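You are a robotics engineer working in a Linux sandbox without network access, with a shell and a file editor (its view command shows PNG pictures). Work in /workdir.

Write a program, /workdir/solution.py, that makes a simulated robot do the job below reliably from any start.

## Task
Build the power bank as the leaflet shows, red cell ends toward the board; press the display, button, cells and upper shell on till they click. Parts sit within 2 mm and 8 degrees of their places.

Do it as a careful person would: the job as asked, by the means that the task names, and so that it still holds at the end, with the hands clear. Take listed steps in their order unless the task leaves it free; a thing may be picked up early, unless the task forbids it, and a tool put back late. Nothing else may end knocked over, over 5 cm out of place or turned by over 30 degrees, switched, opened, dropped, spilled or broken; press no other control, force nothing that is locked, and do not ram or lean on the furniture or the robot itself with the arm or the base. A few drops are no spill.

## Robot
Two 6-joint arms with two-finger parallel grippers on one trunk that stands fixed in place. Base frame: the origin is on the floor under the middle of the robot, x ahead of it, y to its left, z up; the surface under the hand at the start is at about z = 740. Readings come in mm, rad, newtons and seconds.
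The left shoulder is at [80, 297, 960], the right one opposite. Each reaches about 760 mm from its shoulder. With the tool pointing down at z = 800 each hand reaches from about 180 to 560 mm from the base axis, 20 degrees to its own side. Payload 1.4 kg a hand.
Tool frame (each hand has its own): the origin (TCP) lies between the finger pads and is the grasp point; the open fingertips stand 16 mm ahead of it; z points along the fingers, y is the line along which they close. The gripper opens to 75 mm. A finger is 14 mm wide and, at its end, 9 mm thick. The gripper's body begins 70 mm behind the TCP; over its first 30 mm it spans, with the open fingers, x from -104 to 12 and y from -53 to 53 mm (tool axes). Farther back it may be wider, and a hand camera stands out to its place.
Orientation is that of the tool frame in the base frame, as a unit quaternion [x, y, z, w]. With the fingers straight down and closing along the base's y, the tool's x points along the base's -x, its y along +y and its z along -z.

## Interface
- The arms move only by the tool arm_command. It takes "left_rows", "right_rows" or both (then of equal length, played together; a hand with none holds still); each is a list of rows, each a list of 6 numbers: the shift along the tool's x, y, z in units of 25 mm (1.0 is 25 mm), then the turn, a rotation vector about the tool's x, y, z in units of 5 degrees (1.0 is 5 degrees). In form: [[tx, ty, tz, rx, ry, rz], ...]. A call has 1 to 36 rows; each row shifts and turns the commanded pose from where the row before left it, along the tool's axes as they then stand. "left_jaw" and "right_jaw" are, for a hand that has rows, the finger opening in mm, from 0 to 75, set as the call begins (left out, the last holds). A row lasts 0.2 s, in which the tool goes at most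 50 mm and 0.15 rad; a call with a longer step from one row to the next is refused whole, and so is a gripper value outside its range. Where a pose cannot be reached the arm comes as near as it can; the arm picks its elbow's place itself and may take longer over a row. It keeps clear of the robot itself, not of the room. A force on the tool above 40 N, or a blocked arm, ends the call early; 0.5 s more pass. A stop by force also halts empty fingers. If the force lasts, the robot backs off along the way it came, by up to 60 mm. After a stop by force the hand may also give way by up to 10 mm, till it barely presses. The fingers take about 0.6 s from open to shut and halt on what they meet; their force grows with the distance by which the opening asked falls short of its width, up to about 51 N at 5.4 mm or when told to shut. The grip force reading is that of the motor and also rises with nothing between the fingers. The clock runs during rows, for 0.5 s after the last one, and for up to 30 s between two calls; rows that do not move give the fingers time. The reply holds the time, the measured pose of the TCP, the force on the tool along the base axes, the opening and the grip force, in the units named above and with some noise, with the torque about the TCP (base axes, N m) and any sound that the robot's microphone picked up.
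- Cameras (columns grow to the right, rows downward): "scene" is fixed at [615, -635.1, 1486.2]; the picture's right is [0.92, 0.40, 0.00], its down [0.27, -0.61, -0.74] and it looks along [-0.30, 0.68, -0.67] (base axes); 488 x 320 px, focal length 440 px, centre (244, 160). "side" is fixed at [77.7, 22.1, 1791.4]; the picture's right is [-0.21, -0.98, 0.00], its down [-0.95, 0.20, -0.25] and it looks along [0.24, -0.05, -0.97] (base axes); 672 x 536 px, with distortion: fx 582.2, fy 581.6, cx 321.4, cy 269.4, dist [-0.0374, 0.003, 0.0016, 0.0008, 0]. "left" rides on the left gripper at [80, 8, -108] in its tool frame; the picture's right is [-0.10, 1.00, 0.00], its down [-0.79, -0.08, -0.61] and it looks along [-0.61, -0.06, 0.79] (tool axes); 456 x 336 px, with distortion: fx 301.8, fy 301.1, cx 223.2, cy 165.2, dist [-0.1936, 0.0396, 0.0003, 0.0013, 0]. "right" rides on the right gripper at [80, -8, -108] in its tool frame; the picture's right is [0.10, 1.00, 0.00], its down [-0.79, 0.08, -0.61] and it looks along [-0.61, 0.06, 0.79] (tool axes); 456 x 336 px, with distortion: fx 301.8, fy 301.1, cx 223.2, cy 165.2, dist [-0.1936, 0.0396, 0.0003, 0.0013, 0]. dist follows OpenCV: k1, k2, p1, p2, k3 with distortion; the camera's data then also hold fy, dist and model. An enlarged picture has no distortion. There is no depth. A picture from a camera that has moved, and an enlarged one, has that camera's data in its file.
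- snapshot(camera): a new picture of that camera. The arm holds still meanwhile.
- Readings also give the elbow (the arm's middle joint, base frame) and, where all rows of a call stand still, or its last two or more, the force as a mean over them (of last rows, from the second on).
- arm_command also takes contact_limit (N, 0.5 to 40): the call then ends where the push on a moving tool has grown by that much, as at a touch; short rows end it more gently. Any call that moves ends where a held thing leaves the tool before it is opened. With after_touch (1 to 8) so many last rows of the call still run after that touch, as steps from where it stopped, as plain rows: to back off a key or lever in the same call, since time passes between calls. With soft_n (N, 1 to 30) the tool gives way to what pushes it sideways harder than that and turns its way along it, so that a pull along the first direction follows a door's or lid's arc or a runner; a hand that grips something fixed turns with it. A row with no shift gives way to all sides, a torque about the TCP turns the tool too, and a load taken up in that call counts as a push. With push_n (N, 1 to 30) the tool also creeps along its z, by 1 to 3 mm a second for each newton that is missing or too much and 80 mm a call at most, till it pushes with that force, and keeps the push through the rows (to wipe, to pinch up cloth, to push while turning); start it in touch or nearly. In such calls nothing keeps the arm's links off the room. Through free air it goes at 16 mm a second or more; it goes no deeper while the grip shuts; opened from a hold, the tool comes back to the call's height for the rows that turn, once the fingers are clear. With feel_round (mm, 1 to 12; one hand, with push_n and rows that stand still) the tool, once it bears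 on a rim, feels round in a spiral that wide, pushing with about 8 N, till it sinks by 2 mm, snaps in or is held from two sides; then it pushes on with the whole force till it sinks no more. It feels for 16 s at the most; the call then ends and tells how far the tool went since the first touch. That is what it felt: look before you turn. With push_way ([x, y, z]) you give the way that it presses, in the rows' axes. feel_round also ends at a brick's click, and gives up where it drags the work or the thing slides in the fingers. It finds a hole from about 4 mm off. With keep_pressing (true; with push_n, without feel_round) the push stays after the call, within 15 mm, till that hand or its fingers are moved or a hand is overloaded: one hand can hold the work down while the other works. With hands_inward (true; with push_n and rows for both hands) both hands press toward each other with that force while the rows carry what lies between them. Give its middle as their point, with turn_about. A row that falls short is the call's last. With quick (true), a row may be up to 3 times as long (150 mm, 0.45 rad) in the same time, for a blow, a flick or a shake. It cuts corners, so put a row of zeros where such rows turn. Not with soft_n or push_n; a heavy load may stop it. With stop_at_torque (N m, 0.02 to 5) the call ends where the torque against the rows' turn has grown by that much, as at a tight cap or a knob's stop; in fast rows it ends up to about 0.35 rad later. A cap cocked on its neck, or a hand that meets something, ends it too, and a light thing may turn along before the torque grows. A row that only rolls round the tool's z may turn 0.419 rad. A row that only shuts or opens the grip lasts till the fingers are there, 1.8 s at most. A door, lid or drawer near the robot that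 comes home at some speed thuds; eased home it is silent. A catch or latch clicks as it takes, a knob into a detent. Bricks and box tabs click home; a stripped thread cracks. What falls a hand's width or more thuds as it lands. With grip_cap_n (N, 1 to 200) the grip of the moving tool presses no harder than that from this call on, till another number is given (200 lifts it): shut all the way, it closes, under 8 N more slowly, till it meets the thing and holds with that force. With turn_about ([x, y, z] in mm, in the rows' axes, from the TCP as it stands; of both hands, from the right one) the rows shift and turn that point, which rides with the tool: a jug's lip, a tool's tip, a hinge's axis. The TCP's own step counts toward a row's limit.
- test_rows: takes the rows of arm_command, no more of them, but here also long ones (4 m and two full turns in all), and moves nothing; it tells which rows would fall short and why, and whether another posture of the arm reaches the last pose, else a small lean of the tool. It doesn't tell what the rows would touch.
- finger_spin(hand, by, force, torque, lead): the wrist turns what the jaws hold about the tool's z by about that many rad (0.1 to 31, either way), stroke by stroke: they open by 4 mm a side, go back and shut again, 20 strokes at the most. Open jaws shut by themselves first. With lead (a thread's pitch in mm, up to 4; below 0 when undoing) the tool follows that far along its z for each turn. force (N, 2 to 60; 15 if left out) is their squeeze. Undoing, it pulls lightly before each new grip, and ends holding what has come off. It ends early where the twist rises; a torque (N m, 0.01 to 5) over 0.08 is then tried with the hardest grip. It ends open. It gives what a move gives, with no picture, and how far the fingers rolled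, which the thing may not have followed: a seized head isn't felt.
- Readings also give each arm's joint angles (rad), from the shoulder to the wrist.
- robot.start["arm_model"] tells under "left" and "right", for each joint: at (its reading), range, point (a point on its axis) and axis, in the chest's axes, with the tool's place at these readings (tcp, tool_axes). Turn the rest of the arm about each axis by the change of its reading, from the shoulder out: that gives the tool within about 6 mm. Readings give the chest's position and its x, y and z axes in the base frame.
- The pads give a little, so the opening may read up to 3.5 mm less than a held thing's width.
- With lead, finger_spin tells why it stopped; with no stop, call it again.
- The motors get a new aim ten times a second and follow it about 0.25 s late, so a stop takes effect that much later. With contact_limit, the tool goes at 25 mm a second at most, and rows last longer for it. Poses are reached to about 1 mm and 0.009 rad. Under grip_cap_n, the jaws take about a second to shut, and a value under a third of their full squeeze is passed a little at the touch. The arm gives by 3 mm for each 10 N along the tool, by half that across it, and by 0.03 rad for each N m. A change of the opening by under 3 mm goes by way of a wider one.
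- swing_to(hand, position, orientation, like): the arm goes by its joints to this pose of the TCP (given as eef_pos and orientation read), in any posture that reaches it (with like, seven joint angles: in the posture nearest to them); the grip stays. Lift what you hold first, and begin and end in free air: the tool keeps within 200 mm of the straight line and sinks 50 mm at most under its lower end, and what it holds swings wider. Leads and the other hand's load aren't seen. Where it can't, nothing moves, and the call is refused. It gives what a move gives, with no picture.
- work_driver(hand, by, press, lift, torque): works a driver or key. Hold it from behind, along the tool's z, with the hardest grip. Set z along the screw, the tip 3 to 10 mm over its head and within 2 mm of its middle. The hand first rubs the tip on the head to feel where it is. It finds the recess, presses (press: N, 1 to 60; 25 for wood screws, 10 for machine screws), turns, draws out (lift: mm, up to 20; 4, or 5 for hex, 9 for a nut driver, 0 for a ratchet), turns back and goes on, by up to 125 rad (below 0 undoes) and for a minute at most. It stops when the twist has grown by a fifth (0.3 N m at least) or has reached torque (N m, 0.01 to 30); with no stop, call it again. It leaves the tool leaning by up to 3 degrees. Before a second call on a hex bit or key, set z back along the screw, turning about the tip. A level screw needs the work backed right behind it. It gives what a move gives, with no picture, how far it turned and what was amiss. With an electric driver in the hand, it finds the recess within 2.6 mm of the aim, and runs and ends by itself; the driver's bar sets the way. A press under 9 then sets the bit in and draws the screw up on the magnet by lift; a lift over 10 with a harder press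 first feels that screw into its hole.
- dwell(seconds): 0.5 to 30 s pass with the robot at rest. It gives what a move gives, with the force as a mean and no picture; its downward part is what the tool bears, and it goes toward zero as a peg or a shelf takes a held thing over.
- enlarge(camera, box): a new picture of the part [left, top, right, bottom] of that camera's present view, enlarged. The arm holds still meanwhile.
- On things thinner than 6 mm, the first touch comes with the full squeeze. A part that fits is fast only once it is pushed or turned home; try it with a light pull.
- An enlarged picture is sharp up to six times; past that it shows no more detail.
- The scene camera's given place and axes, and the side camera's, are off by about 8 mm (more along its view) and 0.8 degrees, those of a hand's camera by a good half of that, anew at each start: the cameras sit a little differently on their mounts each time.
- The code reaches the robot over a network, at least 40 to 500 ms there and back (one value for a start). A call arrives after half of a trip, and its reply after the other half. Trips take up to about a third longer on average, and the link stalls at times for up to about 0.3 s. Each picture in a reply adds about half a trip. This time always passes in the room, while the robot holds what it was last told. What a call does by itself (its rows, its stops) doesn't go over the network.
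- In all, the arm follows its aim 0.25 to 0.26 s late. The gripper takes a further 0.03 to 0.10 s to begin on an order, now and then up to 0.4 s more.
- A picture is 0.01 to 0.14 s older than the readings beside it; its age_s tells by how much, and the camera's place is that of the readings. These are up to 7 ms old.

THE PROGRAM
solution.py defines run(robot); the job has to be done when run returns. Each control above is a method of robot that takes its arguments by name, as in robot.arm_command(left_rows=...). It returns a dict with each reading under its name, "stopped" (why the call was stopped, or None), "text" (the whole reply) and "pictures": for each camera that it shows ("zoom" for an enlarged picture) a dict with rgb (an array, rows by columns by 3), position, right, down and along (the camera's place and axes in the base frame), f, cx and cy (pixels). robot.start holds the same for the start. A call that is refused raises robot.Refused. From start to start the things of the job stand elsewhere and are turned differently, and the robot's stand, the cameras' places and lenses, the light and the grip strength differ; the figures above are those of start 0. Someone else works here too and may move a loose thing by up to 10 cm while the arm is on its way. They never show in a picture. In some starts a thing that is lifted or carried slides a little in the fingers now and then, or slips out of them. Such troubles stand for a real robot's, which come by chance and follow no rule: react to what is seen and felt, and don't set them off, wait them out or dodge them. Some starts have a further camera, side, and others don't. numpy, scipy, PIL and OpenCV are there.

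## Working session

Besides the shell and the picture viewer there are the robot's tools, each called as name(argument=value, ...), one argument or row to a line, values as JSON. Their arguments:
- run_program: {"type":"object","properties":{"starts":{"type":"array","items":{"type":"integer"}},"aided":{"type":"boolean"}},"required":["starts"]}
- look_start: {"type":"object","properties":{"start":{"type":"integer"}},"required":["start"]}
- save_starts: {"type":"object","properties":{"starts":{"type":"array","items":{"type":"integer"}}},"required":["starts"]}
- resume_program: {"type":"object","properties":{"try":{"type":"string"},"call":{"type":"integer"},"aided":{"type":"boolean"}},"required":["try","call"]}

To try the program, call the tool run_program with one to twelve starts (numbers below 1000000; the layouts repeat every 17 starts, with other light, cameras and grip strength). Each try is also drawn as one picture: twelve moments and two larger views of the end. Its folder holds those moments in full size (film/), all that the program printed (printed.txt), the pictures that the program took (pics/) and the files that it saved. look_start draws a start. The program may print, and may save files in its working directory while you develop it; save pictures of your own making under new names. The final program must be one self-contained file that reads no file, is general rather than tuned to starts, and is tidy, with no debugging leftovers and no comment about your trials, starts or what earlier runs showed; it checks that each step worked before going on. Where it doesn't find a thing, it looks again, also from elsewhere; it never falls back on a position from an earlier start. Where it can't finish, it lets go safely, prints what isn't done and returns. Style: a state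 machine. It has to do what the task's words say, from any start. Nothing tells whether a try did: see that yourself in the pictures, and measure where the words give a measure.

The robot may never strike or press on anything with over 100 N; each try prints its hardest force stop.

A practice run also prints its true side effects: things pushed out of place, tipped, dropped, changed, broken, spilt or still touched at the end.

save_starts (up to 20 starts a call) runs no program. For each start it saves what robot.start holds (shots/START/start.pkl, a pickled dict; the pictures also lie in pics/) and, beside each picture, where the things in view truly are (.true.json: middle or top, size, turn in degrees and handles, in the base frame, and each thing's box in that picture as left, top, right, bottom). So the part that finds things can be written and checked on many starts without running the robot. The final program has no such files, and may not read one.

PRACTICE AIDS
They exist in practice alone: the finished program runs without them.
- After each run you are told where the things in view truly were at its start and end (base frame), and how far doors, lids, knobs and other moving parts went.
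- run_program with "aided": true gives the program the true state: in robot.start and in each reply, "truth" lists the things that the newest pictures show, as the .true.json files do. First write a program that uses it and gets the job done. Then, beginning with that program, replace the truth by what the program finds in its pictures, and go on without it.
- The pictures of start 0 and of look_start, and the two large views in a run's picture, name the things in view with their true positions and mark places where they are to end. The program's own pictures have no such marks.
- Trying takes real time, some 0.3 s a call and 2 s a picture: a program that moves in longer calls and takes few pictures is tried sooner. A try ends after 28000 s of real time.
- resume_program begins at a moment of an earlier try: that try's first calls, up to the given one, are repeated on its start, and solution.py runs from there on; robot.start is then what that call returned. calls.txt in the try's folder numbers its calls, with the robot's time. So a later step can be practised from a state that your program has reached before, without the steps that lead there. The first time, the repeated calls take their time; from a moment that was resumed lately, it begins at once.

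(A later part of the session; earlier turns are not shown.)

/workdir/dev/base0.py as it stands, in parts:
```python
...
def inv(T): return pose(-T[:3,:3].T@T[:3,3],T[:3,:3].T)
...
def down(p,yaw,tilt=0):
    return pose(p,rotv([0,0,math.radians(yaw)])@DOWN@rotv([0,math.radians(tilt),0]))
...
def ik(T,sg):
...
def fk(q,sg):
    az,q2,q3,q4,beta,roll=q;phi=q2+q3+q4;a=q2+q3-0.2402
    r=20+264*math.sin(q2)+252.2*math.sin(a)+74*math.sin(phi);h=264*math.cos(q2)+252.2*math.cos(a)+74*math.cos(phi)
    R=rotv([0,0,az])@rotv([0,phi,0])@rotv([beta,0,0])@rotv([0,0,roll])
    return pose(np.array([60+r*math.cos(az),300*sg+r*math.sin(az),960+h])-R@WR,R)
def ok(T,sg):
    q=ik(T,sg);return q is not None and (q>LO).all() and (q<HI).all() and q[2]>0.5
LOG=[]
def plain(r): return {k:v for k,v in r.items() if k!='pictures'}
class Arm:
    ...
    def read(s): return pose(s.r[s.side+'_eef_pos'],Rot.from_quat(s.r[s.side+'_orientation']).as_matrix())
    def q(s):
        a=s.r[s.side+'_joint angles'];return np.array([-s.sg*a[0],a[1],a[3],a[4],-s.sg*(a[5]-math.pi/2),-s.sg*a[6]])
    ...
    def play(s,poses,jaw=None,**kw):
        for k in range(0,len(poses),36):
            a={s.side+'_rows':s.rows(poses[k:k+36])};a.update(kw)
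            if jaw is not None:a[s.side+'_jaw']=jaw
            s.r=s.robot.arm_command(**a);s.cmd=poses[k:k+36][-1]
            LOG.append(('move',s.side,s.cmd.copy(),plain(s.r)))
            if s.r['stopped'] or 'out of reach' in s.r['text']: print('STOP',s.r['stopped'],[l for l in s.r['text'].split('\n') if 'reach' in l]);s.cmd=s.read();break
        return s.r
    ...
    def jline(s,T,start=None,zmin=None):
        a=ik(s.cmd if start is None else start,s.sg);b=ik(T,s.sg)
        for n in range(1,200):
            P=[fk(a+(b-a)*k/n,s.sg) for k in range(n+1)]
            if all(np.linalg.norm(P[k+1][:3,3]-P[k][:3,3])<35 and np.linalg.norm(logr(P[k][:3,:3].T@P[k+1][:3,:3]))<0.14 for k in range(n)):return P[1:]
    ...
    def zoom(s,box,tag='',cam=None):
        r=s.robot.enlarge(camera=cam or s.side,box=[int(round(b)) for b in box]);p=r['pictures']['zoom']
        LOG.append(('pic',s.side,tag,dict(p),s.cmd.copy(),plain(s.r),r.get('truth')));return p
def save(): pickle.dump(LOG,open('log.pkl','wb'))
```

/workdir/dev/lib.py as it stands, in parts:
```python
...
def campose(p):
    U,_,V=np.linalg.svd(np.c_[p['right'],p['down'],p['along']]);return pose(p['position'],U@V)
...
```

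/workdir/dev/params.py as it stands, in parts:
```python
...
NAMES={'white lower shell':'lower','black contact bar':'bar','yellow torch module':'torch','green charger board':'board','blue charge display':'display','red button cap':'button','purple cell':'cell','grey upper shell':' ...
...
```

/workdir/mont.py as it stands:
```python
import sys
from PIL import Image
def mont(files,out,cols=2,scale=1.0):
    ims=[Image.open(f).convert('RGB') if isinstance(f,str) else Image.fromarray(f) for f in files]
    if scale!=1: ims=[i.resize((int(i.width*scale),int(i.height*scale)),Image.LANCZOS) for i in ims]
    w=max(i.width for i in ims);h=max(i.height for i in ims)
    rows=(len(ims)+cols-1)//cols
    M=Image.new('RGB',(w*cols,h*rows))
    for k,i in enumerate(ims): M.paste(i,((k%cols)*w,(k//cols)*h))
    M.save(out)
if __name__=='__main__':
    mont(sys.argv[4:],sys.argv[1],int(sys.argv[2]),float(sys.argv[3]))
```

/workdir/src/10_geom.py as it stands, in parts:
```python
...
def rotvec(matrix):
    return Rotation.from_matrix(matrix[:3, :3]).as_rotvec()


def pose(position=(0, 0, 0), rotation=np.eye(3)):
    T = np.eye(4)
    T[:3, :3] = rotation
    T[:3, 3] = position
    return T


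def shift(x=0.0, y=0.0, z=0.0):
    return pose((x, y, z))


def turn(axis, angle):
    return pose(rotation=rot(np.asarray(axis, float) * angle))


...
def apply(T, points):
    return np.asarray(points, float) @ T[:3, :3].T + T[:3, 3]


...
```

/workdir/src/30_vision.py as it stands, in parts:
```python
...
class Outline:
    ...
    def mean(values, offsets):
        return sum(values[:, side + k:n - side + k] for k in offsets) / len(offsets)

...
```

```bash
cd /workdir && rm -f tmp/*
cat > dev/map.py <<'EOF'
exec(open('dev/lib.py').read())
def truths(n):
    out={}
    for f in glob.glob('shots/%d/pics/*.true.json'%n):
        d=json.load(open(f))
        for t in (d['things'] if isinstance(d,dict) else d):
            if 'centre' in t: out[(t['name'],tuple(t['centre']))]=t
    return list(out.values())
if __name__=='__main__':
  acc=[];marks=[]
  xs,ys=np.meshgrid(np.arange(-800,800,1.5),np.arange(300,-900,-1.5))
  for n in range(17):
    tr=truths(n);lf=[t for t in tr if t['name']=='leaflet'][0];F=pose([*lf['centre'][:2],740],rot(Z*lf['yaw']*DEG))
    st=pickle.load(open('shots/%d/start.pkl'%n,'rb'));d=st['pictures']['side']
    Pw=apply(inv(campose(d))@F,np.c_[xs.ravel(),ys.ravel(),0*xs.ravel()]);x,y=Pw[:,0]/Pw[:,2],Pw[:,1]/Pw[:,2];k=1-.0374*(x*x+y*y)
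    im=cv2.remap(np.asarray(d['rgb']),(d['cx']+d['f']*x*k).reshape(xs.shape).astype('f4'),(d['cy']+d['f']*y*k).reshape(xs.shape).astype('f4'),1).astype('f4')
    im[im.sum(2)==0]=np.nan;acc.append(im)
    marks+=[(t['name'],apply(inv(F),t['centre']),t) for t in tr]+[('base',apply(inv(F),[0,0,0]),apply(inv(F),[80,0,0]))]
    print(n,'leaflet',lf['centre'],lf['yaw'],'base in leaflet frame',apply(inv(F),[0,0,0])[:2].round(),[round(t['foot_top_z'][0]) for t in tr if 'shell' in t['name']],[t.get('tilt') for t in tr if 'shell' in t['name']])
  M=np.nan_to_num(np.nanmedian(np.array(acc),0)).astype('u1').copy()
  C={'lower':(255,255,255),'upper':(90,90,90),'cell':(160,0,200),'torch':(255,220,0),'bar':(0,0,0),'board':(0,120,0),'display':(0,0,255),'button':(255,0,0)}
  uv=lambda p:(int((p[0]+800)/1.5),int((300-p[1])/1.5))
  for name,p,t in marks:
    if name=='base':cv2.arrowedLine(M,uv(p),uv(t),(255,128,0),2)
    elif name in NAMES:cv2.circle(M,uv(p),5,C[NAMES[name]],-1)
    elif 'banana' in name:cv2.circle(M,uv(p),5,(255,0,0),1)
  Image.fromarray(M).save('tmp/a.png')
EOF
python3 dev/map.py 2>&1 | grep -v Warn
```

```text
Traceback (most recent call last):
  File "/workdir/dev/map.py", line 13, in <module>
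    tr=truths(n);lf=[t for t in tr if t['name']=='leaflet'][0];F=pose([*lf['centre'][:2],740],rot(Z*lf['yaw']*DEG))
                    ~~~~~~~~~~~~~~~~~~~~~~~~~~~~~~~~~~~~~~~^^^
IndexError: list index out of range
```

```bash
cd /workdir && sed -i "s/tr=truths(n);lf=\[t for t in tr if t\['name'\]=='leaflet'\]\[0\];/tr=truths(n);lf=[t for t in tr if 'leaf' in t['name'] or 'chart' in t['name']][0];/" dev/map.py && python3 dev/map.py 2>&1 | grep -v Warn
```

```text
Traceback (most recent call last):
  File "/workdir/dev/map.py", line 13, in <module>
    tr=truths(n);lf=[t for t in tr if 'leaf' in t['name'] or 'chart' in t['name']][0];F=pose([*lf['centre'][:2],740],rot(Z*lf['yaw']*DEG))
                    ~~~~~~~~~~~~~~~~~~~~~~~~~~~~~~~~~~~~~~~~~~~~~~~~~~~~~~~~~~~~~~^^^
IndexError: list index out of range
```

```bash
cd /workdir && python3 - <<'EOF'
__name__='x'
exec(open('dev/map.py').read())
for n in range(17):
    tr=truths(n);print(n,[(t['name'],t['centre'][:2],t.get('yaw')) for t in tr if t['name'] not in NAMES],len([t for t in tr if t['name'] in NAMES]))
EOF
```

```text
0 [('red test lead', [320.0, -360.0], None), ('red banana plug', [430.0, -392.0], -90.0), ('black banana plug', [430.0, -458.0], -90.0), ('red banana plug', [430.0, -328.0], -90.0)] 11
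1 [('red test lead', [370.0, -410.0], None), ('red banana plug', [480.0, -378.0], -90.0)] 11
2 [('black banana plug', [430.0, -508.0], -90.0), ('red banana plug', [429.0, -442.0], -90.0), ('red test lead', [320.0, -410.0], None), ('red banana plug', [429.0, -378.0], -90.0), ('wiring chart', [774.0, -610.0], -90.0)] 11
3 [('red banana plug', [429.0, -378.0], -90.0), ('red test lead', [320.0, -410.0], None), ('red banana plug', [429.0, -442.0], -90.0), ('leaflet', [706.0, 80.0], -86.0)] 11
4 [('red banana plug', [213.0, -324.0], -135.0), ('red test lead', [113.0, -269.0], None), ('red banana plug', [168.0, -369.0], -135.0), ('leaflet', [721.0, -208.0], -129.0)] 11
5 [('red banana plug', [213.0, -324.0], -135.0), ('red test lead', [113.0, -269.0], None), ('red banana plug', [168.0, -369.0], -135.0), ('leaflet', [754.0, -164.0], -145.0)] 11
6 [('red test lead', [470.0, -360.0], None), ('red banana plug', [580.0, -392.0], -90.0), ('black banana plug', [580.0, -458.0], -90.0), ('red banana plug', [580.0, -328.0], -90.0)] 11
7 [('red banana plug', [213.0, -394.0], -135.0), ('red test lead', [113.0, -340.0], None), ('red banana plug', [168.0, -440.0], -135.0), ('black banana plug', [121.0, -486.0], -135.0), ('leaflet', [759.0, -259.0], -148.0)] 11
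8 [('red test lead', [320.0, -410.0], None), ('red banana plug', [430.0, -378.0], -90.0), ('red banana plug', [430.0, -442.0], -90.0)] 11
9 [('red test lead', [320.0, -410.0], None), ('red banana plug', [429.0, -378.0], -90.0), ('red banana plug', [429.0, -442.0], -90.0), ('black banana plug', [430.0, -508.0], -90.0)] 11
10 [('red test lead', [370.0, -410.0], None)] 11
11 [('red banana plug', [213.0, -394.0], -135.0), ('red banana plug', [168.0, -440.0], -135.0), ('wiring chart', [292.0, -802.0], -135.0), ('red test lead', [113.0, -340.0], None)] 11
12 [('red banana plug', [213.0, -324.0], -135.0), ('leaflet', [756.0, -162.0], -130.0)] 11
13 [('red banana plug', [142.0, -465.0], -135.0), ('leaflet', [593.0, -398.0], -150.0), ('red test lead', [42.0, -410.0], None)] 11
14 [('red banana plug', [430.0, -378.0], -90.0), ('red test lead', [320.0, -410.0], None), ('leaflet', [691.0, 32.0], -90.0)] 11
15 [('red test lead', [470.0, -310.0], None), ('red banana plug', [579.0, -342.0], -90.0), ('black banana plug', [580.0, -408.0], -90.0), ('red banana plug', [579.0, -278.0], -90.0)] 11
16 [('red test lead', [270.0, -360.0], None), ('red banana plug', [379.0, -392.0], -90.0), ('red banana plug', [379.0, -328.0], -90.0), ('black banana plug', [380.0, -458.0], -90.0)] 11
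```

```bash
cd /workdir && python3 - <<'EOF'
s=open('dev/map.py').read()
s=s.replace("""lf=[t for t in tr if 'leaf' in t['name'] or 'chart' in t['name']][0];F=pose([*lf['centre'][:2],740],rot(Z*lf['yaw']*DEG))""",
"""ld=([t['centre'][:2] for t in tr if 'lead' in t['name']]+[[113,-269]])[0];F=pose([*ld,740],rot(Z*(-45 if ld[0]<150 else 0)*DEG))@shift(-320,410,0)@shift(450,0,0)@turn(Z,-90*DEG)""")
s=s.replace("np.arange(300,-900,-1.5)","np.arange(500,-650,-1.5)").replace("(300-p[1])","(500-p[1])")
s=s.replace("print(n,'leaflet',lf['centre'],lf['yaw'],'base in leaflet frame'","print(n,'base'")
s=s.replace("    elif 'banana'","    elif name=='leaflet':cv2.polylines(M,[np.array([uv(apply(FF[id(t)]@pose(t['centre'],rot(Z*t['yaw']*DEG)),[a*210,b*96,0])) for a,b in[(1,1),(1,-1),(-1,-1),(-1,1)]])],True,(255,0,255))\n    elif 'banana'")
s=s.replace("    marks+=","    FF.update({id(t):inv(F) for t in tr})\n    marks+=").replace("acc=[];","acc=[];FF={};")
open('dev/map.py','w').write(s)
EOF
python3 dev/map.py 2>&1 | grep -v Warn
```

```text
  M=np.nan_to_num(np.nanmedian(np.array(acc),0)).astype('u1').copy()
0 base [  50. -450.] [740, 740] [0, 0]
1 base [  -0. -500.] [740, 740] [0, 0]
2 base [  -0. -450.] [740, 740] [0, 0]
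3 base [  -0. -450.] [740, 740] [0, 0]
4 base [ 300. -400.] [740, 740] [0, 0]
5 base [ 300. -400.] [740, 740] [0, 0]
6 base [  50. -600.] [740, 740] [0, 0]
7 base [ 249. -450.] [740, 740] [0, 0]
8 base [  -0. -450.] [740, 740] [0, 0]
9 base [  -0. -450.] [740, 740] [0, 0]
10 base [  -0. -500.] [740, 740] [0, 0]
11 base [ 249. -450.] [740, 740] [0, 0]
12 base [ 300. -400.] [740, 740] [0, 0]
13 base [ 150. -450.] [740, 740] [0, 0]
14 base [  -0. -450.] [740, 740] [0, 0]
15 base [ 100. -600.] [740, 740] [0, 0]
16 base [  50. -400.] [740, 740] [0, 0]
```

View /workdir/tmp/a.png

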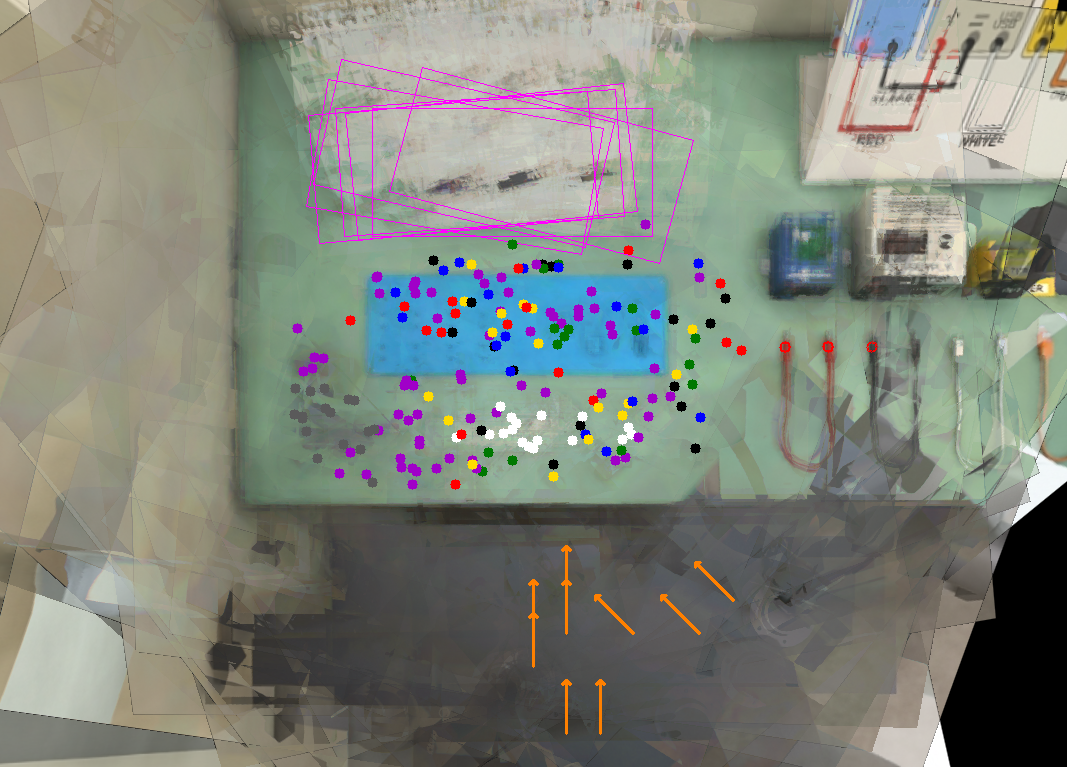

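```bash
cd /workdir
cat > dev/k3.py <<'EOF'
exec(open('dev/lib.py').read())
B={};exec(open('dev/base0.py').read(),B);fk=B['fk'];ik=B['ik']
def qread(r,side,sg):
    a=r[side+'_joint angles'];return np.array([-sg*a[0],a[1],a[3],a[4],-sg*(a[5]-math.pi/2),-sg*a[6]])
def jac(q,sg):
    T=fk(q,sg);J=[]
    for j in range(6):
        d=q.copy();d[j]+=1e-5;U=fk(d,sg);J.append(np.r_[U[:3,3]-T[:3,3],rotvec(U@inv(T))]/1e-5)
    return np.array(J).T
for run in sys.argv[1:]:
  L=pickle.load(open(glob.glob('runs/%s*/log.pkl'%run)[0],'rb'));D=[];prev={}
  for e in L:
    if e[0]!='move':continue
    side=e[1];sg=1 if side=='left' else -1;r=e[3];q=qread(r,side,sg);qc=ik(e[2],sg)
    J=jac(q,sg);tau=J.T@np.r_[np.array(r[side+'_force'])/1000,r[side+'_torque']]
    D.append((qc-q,tau,np.sign(qc-prev.get(side,qc)),side,q));prev[side]=qc
  for side in('right','left'):
    E=np.array([d[0] for d in D if d[3]==side])*1000;Tq=np.array([d[1] for d in D if d[3]==side]);S=np.array([d[2] for d in D if d[3]==side])
    if len(E)<20:continue
    A=np.c_[Tq,np.ones(len(E))];c=np.linalg.lstsq(A,E,rcond=None)[0]
    print(run,side,len(E),'err mean',E.mean(0),'sd',E.std(0),'\ntau mean',Tq.mean(0),'sd',Tq.std(0),'res',(E-A@c).std(0));print(c.T.round(1))
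    if run=='007':
        for e,t,s in list(zip(E,Tq,S))[:22]:print(e.round(),t,s)
EOF
python3 dev/k3.py 009 011 007
```

```text
009 right 170 err mean [-2.3   0.1   2.03 -3.02 -0.63 -0.62] sd [3.47 6.65 8.   8.85 4.4  4.83] 
tau mean [ 0.03  0.03  0.22  0.19 -0.   -0.01] sd [0.28 0.61 1.18 0.78 0.13 0.08] res [3.32 4.89 7.73 8.33 3.42 4.49]
[[  -5.2   -5.6    9.2   -7.7   -3.7   18.6   -2.4]
 [   1.6   14.5  -37.1   47.9    2.3    2.6   -1.2]
 [  -7.6   31.8  -50.    56.5   -8.2   17.7    1.8]
 [   5.2  -61.8   91.  -102.1    1.8  -18.6   -2.3]
 [ -20.1   -0.1    6.4   -9.3  -56.5  -16.6   -0. ]
 [   4.1   -7.    10.7  -13.9   -8.7  -31.8   -0.6]]
011 right 152 err mean [ 1.21  7.61  0.03 -8.97  0.96  1.99] sd [ 7.27 16.92 10.02  8.38  5.39  7.99] 
tau mean [-0.04 -0.08 -0.12 -0.06 -0.   -0.01] sd [0.27 0.86 1.   0.69 0.12 0.08] res [5.8  6.56 7.21 5.91 3.31 5.83]
[[-22.2   2.   -1.7  -0.8 -33.8 -33.1  -0. ]
 [-11.5  -0.9 -20.7  28.2 -33.9 -43.3   5.9]
 [  3.1  18.6 -39.4  47.1  10.8  24.8  -0.1]
 [ 10.8 -33.9  56.  -62.7  23.9  13.7  -8.1]
 [-29.8   4.4  -1.3  -1.8 -76.6 -36.2  -0.5]
 [-15.5  10.1 -14.8   8.5 -40.3 -89.6   0.3]]
007 right 41 err mean [-3.73 15.51  3.51 -7.37  0.37 -3.68] sd [ 4.8  10.13  7.47  6.91  7.48  7.26] 
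tau mean [ 0.01 -0.61 -0.22  0.16 -0.03  0.04] sd [0.34 0.68 1.25 0.86 0.2  0.11] res [3.61 4.79 5.37 4.85 5.75 5.09]
[[ -5.8  -4.1   3.2  -1.9   2.9   4.2  -5.3]
 [-11.2  -8.8  -6.7  16.8 -16.8  11.    5.1]
 [  5.9  -0.8 -10.3  11.7  13.1  -1.6  -0.7]
 [  8.   -1.7  11.7 -15.9   4.   -3.2  -3.2]
 [-22.4   0.3   0.9  -2.2 -17.3   4.9   0.6]
 [-11.9   4.3   0.   -0.2 -32.4 -30.7  -0.8]]
[ -4. -12.   8.  -4. -12.  -2.] [ 0.29 -0.23 -1.4  -1.03 -0.02  0.01] [0. 0. 0. 0. 0. 0.]
[ 1. 16.  8. -9. -0.  6.] [-0.11 -0.21  1.24  1.21 -0.02 -0.31] [ 1.  1. -1. -1.  1.  1.]
[  4.  18.  15. -13.   5.  -9.] [ 0.11 -1.37 -0.61  0.08 -0.06  0.06] [ 1. -1.  1. -1.  1. -1.]
[-6. 20.  3. -3. -8. -5.] [ 0.57 -0.02  1.62  1.29 -0.22  0.19] [-1.  1. -1.  1. -1. -1.]
[ 4. 18.  7. -5. 12. -9.] [-0.37 -0.5   0.68  0.9   0.06  0.21] [ 1.  1. -1.  1.  1. -1.]
[ -8.  12.   0. -16.  -5.   5.] [ 0.24  1.2   3.    2.67 -0.09  0.  ] [-1.  1. -1.  1.  1.  1.]
[-6. 19.  7. -7.  5. 10.] [ 0.16 -1.45 -1.2  -0.23 -0.29 -0.02] [-1. -1.  1. -1. -1.  1.]
[  1.  20.  10. -16.   2.  -9.] [-0.03 -0.72 -0.33  0.06 -0.05  0.07] [ 1. -1.  1. -1.  1. -1.]
[-7. 19.  6. -9. -8. -4.] [ 0.14 -1.26 -1.07 -0.23 -0.08  0.02] [-1.  1. -1.  1. -1. -1.]
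[  3.  12.  12. -14.  11. -10.] [-0.44 -0.68  0.26  0.61  0.19  0.14] [ 1.  1. -1.  1.  1. -1.]
[-7. 20. -4.  1. -3.  3.] [ 0.16  0.91  3.01  2.31 -0.11  0.07] [-1.  1. -1.  1.  1.  1.]
[ -7.  20.   5. -10.   4.   2.] [ 0.28 -1.03 -1.56 -0.73 -0.41  0.09] [-1. -1.  1. -1. -1.  1.]
[ -0.  17.  10. -17.   4.  -9.] [-0.42 -0.98 -0.43  0.09  0.22 -0.01] [ 1. -1.  1. -1.  1. -1.]
[ -6.  20.   7. -10.  -9.  -9.] [ 0.19 -0.79 -0.42  0.13 -0.15  0.15] [-1.  1. -1.  1. -1. -1.]
[  2.  22.   7. -13.   9. -11.] [-0.67 -1.06 -0.22  0.43  0.44  0.07] [ 1.  1. -1.  1.  1. -1.]
[ -4.  -3. -15.   8.  -2.   8.] [ 0.27  0.39  0.14 -0.36 -0.12 -0.05] [-1. -1. -1.  1.  1.  1.]
[ 1. 25.  1. -5.  2.  4.] [-0.21 -1.18 -0.9  -0.15 -0.09  0.04] [ 1.  1. -1. -1. -1.  1.]
[-1. 24.  5. -9.  5. -7.] [-0.24 -1.58 -1.43 -0.41  0.09  0.05] [ 1. -1.  1. -1.  1. -1.]
[ -7.  19.   5.  -8. -10.  -7.] [ 0.2  -0.73  0.6   0.73 -0.03  0.07] [-1. -1.  1. -1. -1. -1.]
[-5. 24. -4.  2. -6. -7.] [ 0.72 -1.26 -0.81 -0.02 -0.35  0.16] [-1.  1. -1.  1. -1. -1.]
[ 1. 21. -4. -3.  5. -9.] [-0.39  0.26  1.66  1.31  0.08  0.26] [ 1.  1. -1.  1.  1. -1.]
[-8. -8.  8.  8. -0.  6.] [ 0.57 -0.53 -1.68 -1.09 -0.21 -0.09] [-1. -1.  1.  1.  1.  1.]
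007 left 23 err mean [ 5.99  5.91  8.36 -9.6  -6.1   1.79] sd [13.01 11.32 11.46  9.   16.51 10.46] 
tau mean [-0.35 -0.76 -0.64 -0.16  0.14 -0.04] sd [0.8  0.73 0.99 0.72 0.36 0.15] res [ 3.14  2.96  5.49  5.73 11.43  4.76]
[[ -9.2  -6.1   9.9 -10.5   9.9  -7.2   1. ]
 [ -2.9  -9.9  -0.5   8.9  -3.5  24.1   0. ]
 [ -0.7   5.  -22.1  21.9   4.5   0.4   0.7]
 [  7.    3.8  -3.5   2.8  30.9  17.7  -9.7]
 [ -3.4  -9.6   9.5  -2.8 -31.9 -18.   -5.2]
 [-14.4   9.3  -1.6  -0.1 -26.8 -15.    6. ]]
[ 30.  -1.  11. -11. -28.  25.] [-2.11 -0.42  0.18  0.45  0.74 -0.4 ] [0. 0. 0. 0. 0. 0.]
[ -3.   7.  21. -18.  -7.   9.] [ 0.29 -0.54  0.23  0.51 -0.07 -0.13] [-1.  1. -1. -1.  1.  1.]
[ 8. 16.  9. -8. 11. -6.] [-0.5  -1.21 -0.77 -0.05  0.18 -0.04] [ 1. -1.  1. -1.  1. -1.]
[ -3.  13.  11. -12.  -9.  -7.] [ 0.74 -1.64 -1.26 -0.3  -0.3   0.21] [-1. -1.  1. -1. -1. -1.]
[-3. 13.  4. -1. -9. -8.] [ 0.29 -1.43 -1.14 -0.2  -0.11 -0.02] [-1.  1. -1.  1. -1. -1.]
[  5.  11.  12. -11.   9.  -7.] [-0.11 -1.12 -1.02 -0.31  0.11 -0.01] [ 1.  1. -1.  1.  1. -1.]
[ 32. -20.   2.   5. -40.  11.] [-1.79  0.28 -1.88 -2.09  1.   -0.18] [ 1. -1.  1.  1. -1.  1.]
[ -5.   9.  12. -15. -11.   7.] [-0.11 -1.18 -1.95 -1.26 -0.04  0.25] [-1.  1. -1. -1.  1.  1.]
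[  5.  11.  21. -18.  10.  -5.] [-0.33 -1.27 -1.21 -0.43  0.04  0.05] [ 1. -1.  1. -1.  1. -1.]
[ -3.  15.  11.  -7. -11.  -9.] [ 0.26 -1.12 -0.46  0.05 -0.09  0.06] [-1. -1.  1. -1. -1. -1.]
[ -3.  13.   7. -11.  -7.  -3.] [ 0.12 -1.11 -1.04 -0.36 -0.01  0.04] [-1.  1. -1.  1. -1. -1.]
[  3.  10.  14. -10.   7.  -9.] [ 0.21 -1.42 -1.19 -0.39 -0.06 -0.06] [ 1.  1. -1.  1.  1. -1.]
[ 32. -17.   9.  20. -54.  13.] [-1.8   0.19 -1.26 -1.38  0.92 -0.12] [ 1. -1.  1.  1.  1.  1.]
[ -3.  12.   8. -13.  -5.  -7.] [ 0.17 -0.59  0.18  0.73 -0.04  0.07] [-1.  1.  1. -1. -1. -1.]
[  2.   8.  16. -17.   9.   4.] [-0.5  -0.82 -1.11 -0.31  0.28 -0.05] [ 1. -1.  1. -1.  1.  1.]
[ -8.   8.  11.  -8. -11. -11.] [ 0.07 -0.79 -0.86 -0.15  0.05  0.02] [-1.  0.  0.  0. -1. -1.]
[ 3. 10. -2. -8. 10.  7.] [-0.22  0.09  1.38  1.26  0.03 -0.07] [ 1.  1. -1.  1.  1.  1.]
[  4.   6.  14. -15.  10.   9.] [-0.27 -0.83 -0.74  0.04  0.1  -0.11] [ 1. -1.  1. -1.  1.  1.]
[ -5.   6.  11. -10. -13.  -8.] [ 0.46 -1.13 -1.05 -0.03 -0.26  0.08] [-1.  0.  0.  0. -1. -1.]
[ 5. 10. -3. -7.  9.  7.] [-0.06  0.08  1.06  1.    0.01 -0.05] [ 1.  1. -1.  1.  1.  1.]
[ 15.  16.  18. -29.   9.  21.] [-1.81 -1.65 -1.64 -0.38 -0.09 -0.16] [ 1. -1.  1. -1.  1.  1.]
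[ -5.   9.   9.  -8. -11.  -7.] [ 0.17 -1.22 -1.   -0.04  0.06 -0.03] [-1. -1.  1.  0. -1. -1.]
```

```bash
cd /workdir
cat > dev/e5.py <<'EOF'
def swing(a,T):
    a.r=a.robot.swing_to(hand=a.side,position=[float(x) for x in T[:3,3]],orientation=[float(x) for x in Rot.from_matrix(T[:3,:3]).as_quat()]);a.cmd=T
    LOG.append(('move',a.side,a.cmd.copy(),plain(a.r)))
def run(robot):
  try:
    A={s:Arm(robot,s) for s in('left','right')}
    LOG.append(('start',None,robot.start['truth']))
    for a in A.values(): swing(a,down([240,270*a.sg,1010],0))
    for a in A.values():
        for k,(x,y,z,t) in enumerate([(270,170,1000,-5),(430,170,1010,12)]):
            a.play(a.jline(down([x,y*a.sg,z],0,t)))
            a.zoom([0,0,456,336],'full')
            for u in(0,114,228): a.zoom([u,0,u+228,168],'tile')
            if k==0: a.zoom([115,100,335,262],'fing')
        a.play(a.jline(down([240,270*a.sg,1010],0)))
  finally: save()
EOF
cat dev/base0.py dev/e5.py > solution.py
```

```text
(no output)
```

run_program(
  starts=[4,6,8],
  aided=true,
)

```text
start 4: the program crashed; ended at 4 s after 8 calls; force stops 0; side effects: none; picture: runs/012_start4/film.png
truly, at the start (base frame, mm): white lower shell middle [429.0, 41.0, 747.0], turned -131.0 degrees; black contact bar middle [477.0, -11.0, 751.0], turned 106.0 degrees; yellow torch module middle [300.0, -179.0, 748.0], turned 48.0 degrees; green charger board middle [458.0, -85.0, 747.0], turned -76.0 degrees; blue charge display middle [649.0, -68.0, 747.0], turned 169.0 degrees; red button cap middle [360.0, -63.0, 748.0], turned 35.0 degrees; purple cell middle [503.0, 203.0, 749.0], turned 100.0 degrees; purple cell middle [700.0, 50.0, 752.0], turned 51.0 degrees; purple cell middle [588.0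, -96.0, 752.0], turned -108.0 degrees; purple cell middle [273.0, -24.0, 749.0], turned 87.0 degrees; grey upper shell middle [657.0, 209.0, 748.0], turned 147.0 degrees; red banana plug middle [213.0, -324.0, 745.0], turned -135.0 degrees; red test lead middle [113.0, -269.0, 743.0]; red banana plug middle [168.0, -369.0, 745.0], turned -135.0 degrees; leaflet middle [721.0, -208.0, 873.0], turned -129.0 degrees
truly, at the end (base frame, mm): white lower shell middle [429.0, 41.0, 747.0], turned -131.0 degrees; black contact bar middle [477.0, -11.0, 751.0], turned 106.0 degrees; yellow torch module middle [300.0, -179.0, 748.0], turned 48.0 degrees; green charger board middle [458.0, -85.0, 747.0], turned -76.0 degrees; blue charge display middle [649.0, -68.0, 747.0], turned 169.0 degrees; red button cap middle [360.0, -63.0, 748.0], turned 35.0 degrees; purple cell middle [503.0, 203.0, 749.0], turned 100.0 degrees; purple cell middle [700.0, 50.0, 752.0], turned 51.0 degrees; purple cell middle [588.0, -96.0, 752.0], turned -108.0 degrees; purple cell middle [273.0, -24.0, 749.0], turned 87.0 degrees; grey upper shell middle [657.0, 209.0, 748.0], turned 147.0 degrees; red banana plug middle [213.0, -324.0, 745.0], turned -135.0 degrees; red banana plug middle [168.0, -369.0, 745.0], turned -135.0 degrees; red test lead middle [113.0, -269.0, 743.0]
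Traceback (most recent call last):
  File "solution.py", line 79, in run
    a.play(a.jline(down([x,y*a.sg,z],0,t)))
           ~~~~~~~^^^^^^^^^^^^^^^^^^^^^^^^
  File "solution.py", line 60, in jline
    P=[fk(a+(b-a)*k/n,s.sg) for k in range(n+1)]
             ~^~
TypeError: unsupported operand type(s) for -: 'NoneType' and 'float'

start 6: the program crashed; ended at 5 s after 8 calls; force stops 0; side effects: none; picture: runs/012_start6/film.png
truly, at the start (base frame, mm): white lower shell middle [436.0, 67.0, 747.0], turned 90.0 degrees; black contact bar middle [701.0, 23.0, 750.0], turned -71.0 degrees; yellow torch module middle [703.0, 143.0, 748.0], turned -48.0 degrees; green charger board middle [524.0, -189.0, 744.0], turned 149.0 degrees; blue charge display middle [498.0, -98.0, 747.0], turned 129.0 degrees; red button cap middle [604.0, 210.0, 751.0], turned 13.0 degrees; purple cell middle [478.0, 252.0, 749.0], turned -17.0 degrees; purple cell middle [638.0, -42.0, 752.0], turned -57.0 degrees; purple cell middle [670.0, 230.0, 752.0], turned -51.0 degrees; purple cell middle [522.0, 68.0, 751.0], turned 47.0 degrees; grey upper shell middle [513.0, 384.0, 748.0], turned 34.0 degrees; red test lead middle [470.0, -360.0, 743.0]; red banana plug middle [580.0, -392.0, 745.0], turned -90.0 degrees; black banana plug middle [580.0, -458.0, 745.0], turned -90.0 degrees; red banana plug middle [580.0, -328.0, 745.0], turned -90.0 degrees
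truly, at the end (base frame, mm): white lower shell middle [436.0, 67.0, 747.0], turned 90.0 degrees; black contact bar middle [701.0, 23.0, 750.0], turned -71.0 degrees; yellow torch module middle [703.0, 143.0, 748.0], turned -48.0 degrees; green charger board middle [524.0, -189.0, 744.0], turned 149.0 degrees; blue charge display middle [498.0, -98.0, 747.0], turned 129.0 degrees; red button cap middle [604.0, 210.0, 751.0], turned 13.0 degrees; purple cell middle [478.0, 252.0, 749.0], turned -17.0 degrees; purple cell middle [638.0, -42.0, 752.0], turned -57.0 degrees; purple cell middle [670.0, 230.0, 752.0], turned -51.0 degrees; purple cell middle [522.0, 68.0, 751.0], turned 47.0 degrees; grey upper shell middle [513.0, 384.0, 748.0], turned 34.0 degrees; red test lead middle [470.0, -360.0, 743.0]; red banana plug middle [580.0, -328.0, 745.0], turned -90.0 degrees; red banana plug middle [580.0, -392.0, 745.0], turned -90.0 degrees
Traceback (most recent call last):
  File "solution.py", line 79, in run
    a.play(a.jline(down([x,y*a.sg,z],0,t)))
           ~~~~~~~^^^^^^^^^^^^^^^^^^^^^^^^
  File "solution.py", line 60, in jline
    P=[fk(a+(b-a)*k/n,s.sg) for k in range(n+1)]
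             ~^~
TypeError: unsupported operand type(s) for -: 'NoneType' and 'float'

start 8: the program crashed; ended at 4 s after 8 calls; force stops 0; side effects: none; picture: runs/012_start8/film.png
truly, at the start (base frame, mm): white lower shell middle [281.0, 8.0, 747.0], turned 138.0 degrees; black contact bar middle [430.0, 59.0, 751.0], turned -163.0 degrees; yellow torch module middle [487.0, 1.0, 751.0], turned -129.0 degrees; green charger board middle [275.0, -132.0, 744.0], turned 92.0 degrees; blue charge display middle [549.0, -37.0, 749.0], turned 136.0 degrees; red button cap middle [548.0, 22.0, 744.0], turned 92.0 degrees; purple cell middle [328.0, 174.0, 749.0], turned 116.0 degrees; purple cell middle [224.0, 181.0, 749.0], turned 68.0 degrees; purple cell middle [528.0, 177.0, 752.0], turned 120.0 degrees; purple cell middle [457.0, 354.0, 749.0], turned 80.0 degrees; grey upper shell middle [322.0, 347.0, 748.0], turned 146.0 degrees; red test lead middle [320.0, -410.0, 743.0]; red banana plug middle [430.0, -378.0, 745.0], turned -90.0 degrees; red banana plug middle [430.0, -442.0, 745.0], turned -90.0 degrees
truly, at the end (base frame, mm): white lower shell middle [281.0, 8.0, 747.0], turned 138.0 degrees; black contact bar middle [430.0, 59.0, 751.0], turned -163.0 degrees; yellow torch module middle [487.0, 1.0, 751.0], turned -129.0 degrees; green charger board middle [275.0, -132.0, 744.0], turned 92.0 degrees; blue charge display middle [549.0, -37.0, 749.0], turned 136.0 degrees; red button cap middle [548.0, 22.0, 744.0], turned 92.0 degrees; purple cell middle [328.0, 174.0, 749.0], turned 116.0 degrees; purple cell middle [224.0, 181.0, 749.0], turned 68.0 degrees; purple cell middle [528.0, 177.0, 752.0], turned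 120.0 degrees; purple cell middle [457.0, 354.0, 749.0], turned 80.0 degrees; grey upper shell middle [322.0, 347.0, 748.0], turned 146.0 degrees; red test lead middle [320.0, -410.0, 743.0]; red banana plug middle [430.0, -378.0, 745.0], turned -90.0 degrees; red banana plug middle [430.0, -442.0, 745.0], turned -90.0 degrees; black banana plug middle [430.0, -508.0, 745.0], turned -90.0 degrees
Traceback (most recent call last):
  File "solution.py", line 79, in run
    a.play(a.jline(down([x,y*a.sg,z],0,t)))
           ~~~~~~~^^^^^^^^^^^^^^^^^^^^^^^^
  File "solution.py", line 60, in jline
    P=[fk(a+(b-a)*k/n,s.sg) for k in range(n+1)]
             ~^~
TypeError: unsupported operand type(s) for -: 'NoneType' and 'float'
```

```bash
cd /workdir; ls -la --time-style=full-iso runs/01[234]*/log.pkl; cat runs/012*/calls.txt | head -8; rm -f tmp/*; python3 - <<'EOF'
exec(open('dev/lib.py').read())
ims=[]
for f in sorted(glob.glob('runs/01[234]*/log.pkl')):
    L=pickle.load(open(f,'rb'));ims+=[e[3]['rgb'] for e in L if e[0]=='pic' and e[2]=='full']
print(L[1][3]['text'][:600])
mont(ims,'tmp/a.png',4,1)
EOF
```

```text
-rw-r--r-- 1 agent agent 2313490 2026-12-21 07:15:15.608519416 +0000 runs/012_start4/log.pkl
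-rw-r--r-- 1 agent agent 2313504 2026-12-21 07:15:15.604519416 +0000 runs/012_start6/log.pkl
-rw-r--r-- 1 agent agent 2313252 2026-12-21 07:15:15.612519417 +0000 runs/012_start8/log.pkl
1 1.2 s swing_to
2 2.2 s swing_to
3 3.6 s arm_command
4 3.7 s enlarge
5 3.8 s enlarge
6 3.9 s enlarge
7 4.0 s enlarge
8 4.1 s enlarge
time_s: 1.0
left_eef_pos: [243.1, 268.6, 1011.5]
left_orientation: [-0.002, 1.0, -0.004, 0.004]
left_force: [4.5, -1.1, 3.3]
left_torque: [-0.02, -0.03, 0.02]
left_width: 75.0
left_grasp_force: 0.1
left_joint angles: [0.136, -0.159, 0.0, 1.847, 1.447, 1.566, 0.14]
left_elbow: [36.8, 301.0, 1217.7]
right_eef_pos: [291.9, -411.0, 950.4]
right_orientation: [0.001, 1.0, -0.009, -0.011]
right_force: [0.0, 0.3, 0.3]
right_torque: [0.0, -0.01, 0.02]
right_width: 75.1
right_grasp_force: 0.0
right_joint angles: [-0.368, 0.115, 0.0, 1.824, 1.215, 1.595, -0.367]
right_elbow: [106.0, -319.4, 1223.3]
chest
```

```bash
cd /workdir && python3 - <<'EOF'
exec(open('dev/base0.py').read())
np.set_printoptions(precision=2,suppress=True)
for x,y,z,t in[(270,170,1000,-5),(430,170,1010,12),(430,170,1010,-12),(450,170,980,-15),(470,170,1000,-20),(270,170,1000,5)]:
    T=down([x,y,z],0,t);print(x,z,t,ik(T,1),ok(T,1),'tool z',T[:3,2],'cam',(T@[80,8,-108,1])[:3])
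EOF
```

```text
270 1000 -5 [-0.5  -0.02  1.75  1.33 -0.04 -0.5 ] True tool z [ 0.09  0.   -1.  ] cam [ 180.89  178.   1100.62]
430 1010 12 None False tool z [-0.21  0.   -0.98] cam [ 374.2   178.   1132.27]
430 1010 -12 [-0.33  0.47  1.1   1.37 -0.07 -0.32] True tool z [ 0.21  0.   -0.98] cam [ 329.29  178.   1099.01]
450 980 -15 [-0.32  0.48  1.21  1.2  -0.08 -0.31] True tool z [ 0.26  0.   -0.97] cam [ 344.77  178.   1063.61]
470 1000 -20 [-0.32  0.49  1.13  1.19 -0.11 -0.3 ] True tool z [ 0.34  0.   -0.94] cam [ 357.89  178.   1074.13]
270 1000 5 [-0.45  0.12  1.63  1.46  0.04 -0.45] True tool z [-0.09  0.   -1.  ] cam [ 199.72  178.   1114.56]
```

```bash
cd /workdir && sed -i 's/\[(270,170,1000,-5),(430,170,1010,12)\]/[(265,170,1000,2),(460,170,1000,-16)]/' dev/e5.py && cat dev/base0.py dev/e5.py > solution.py
```

```text
(no output)
```

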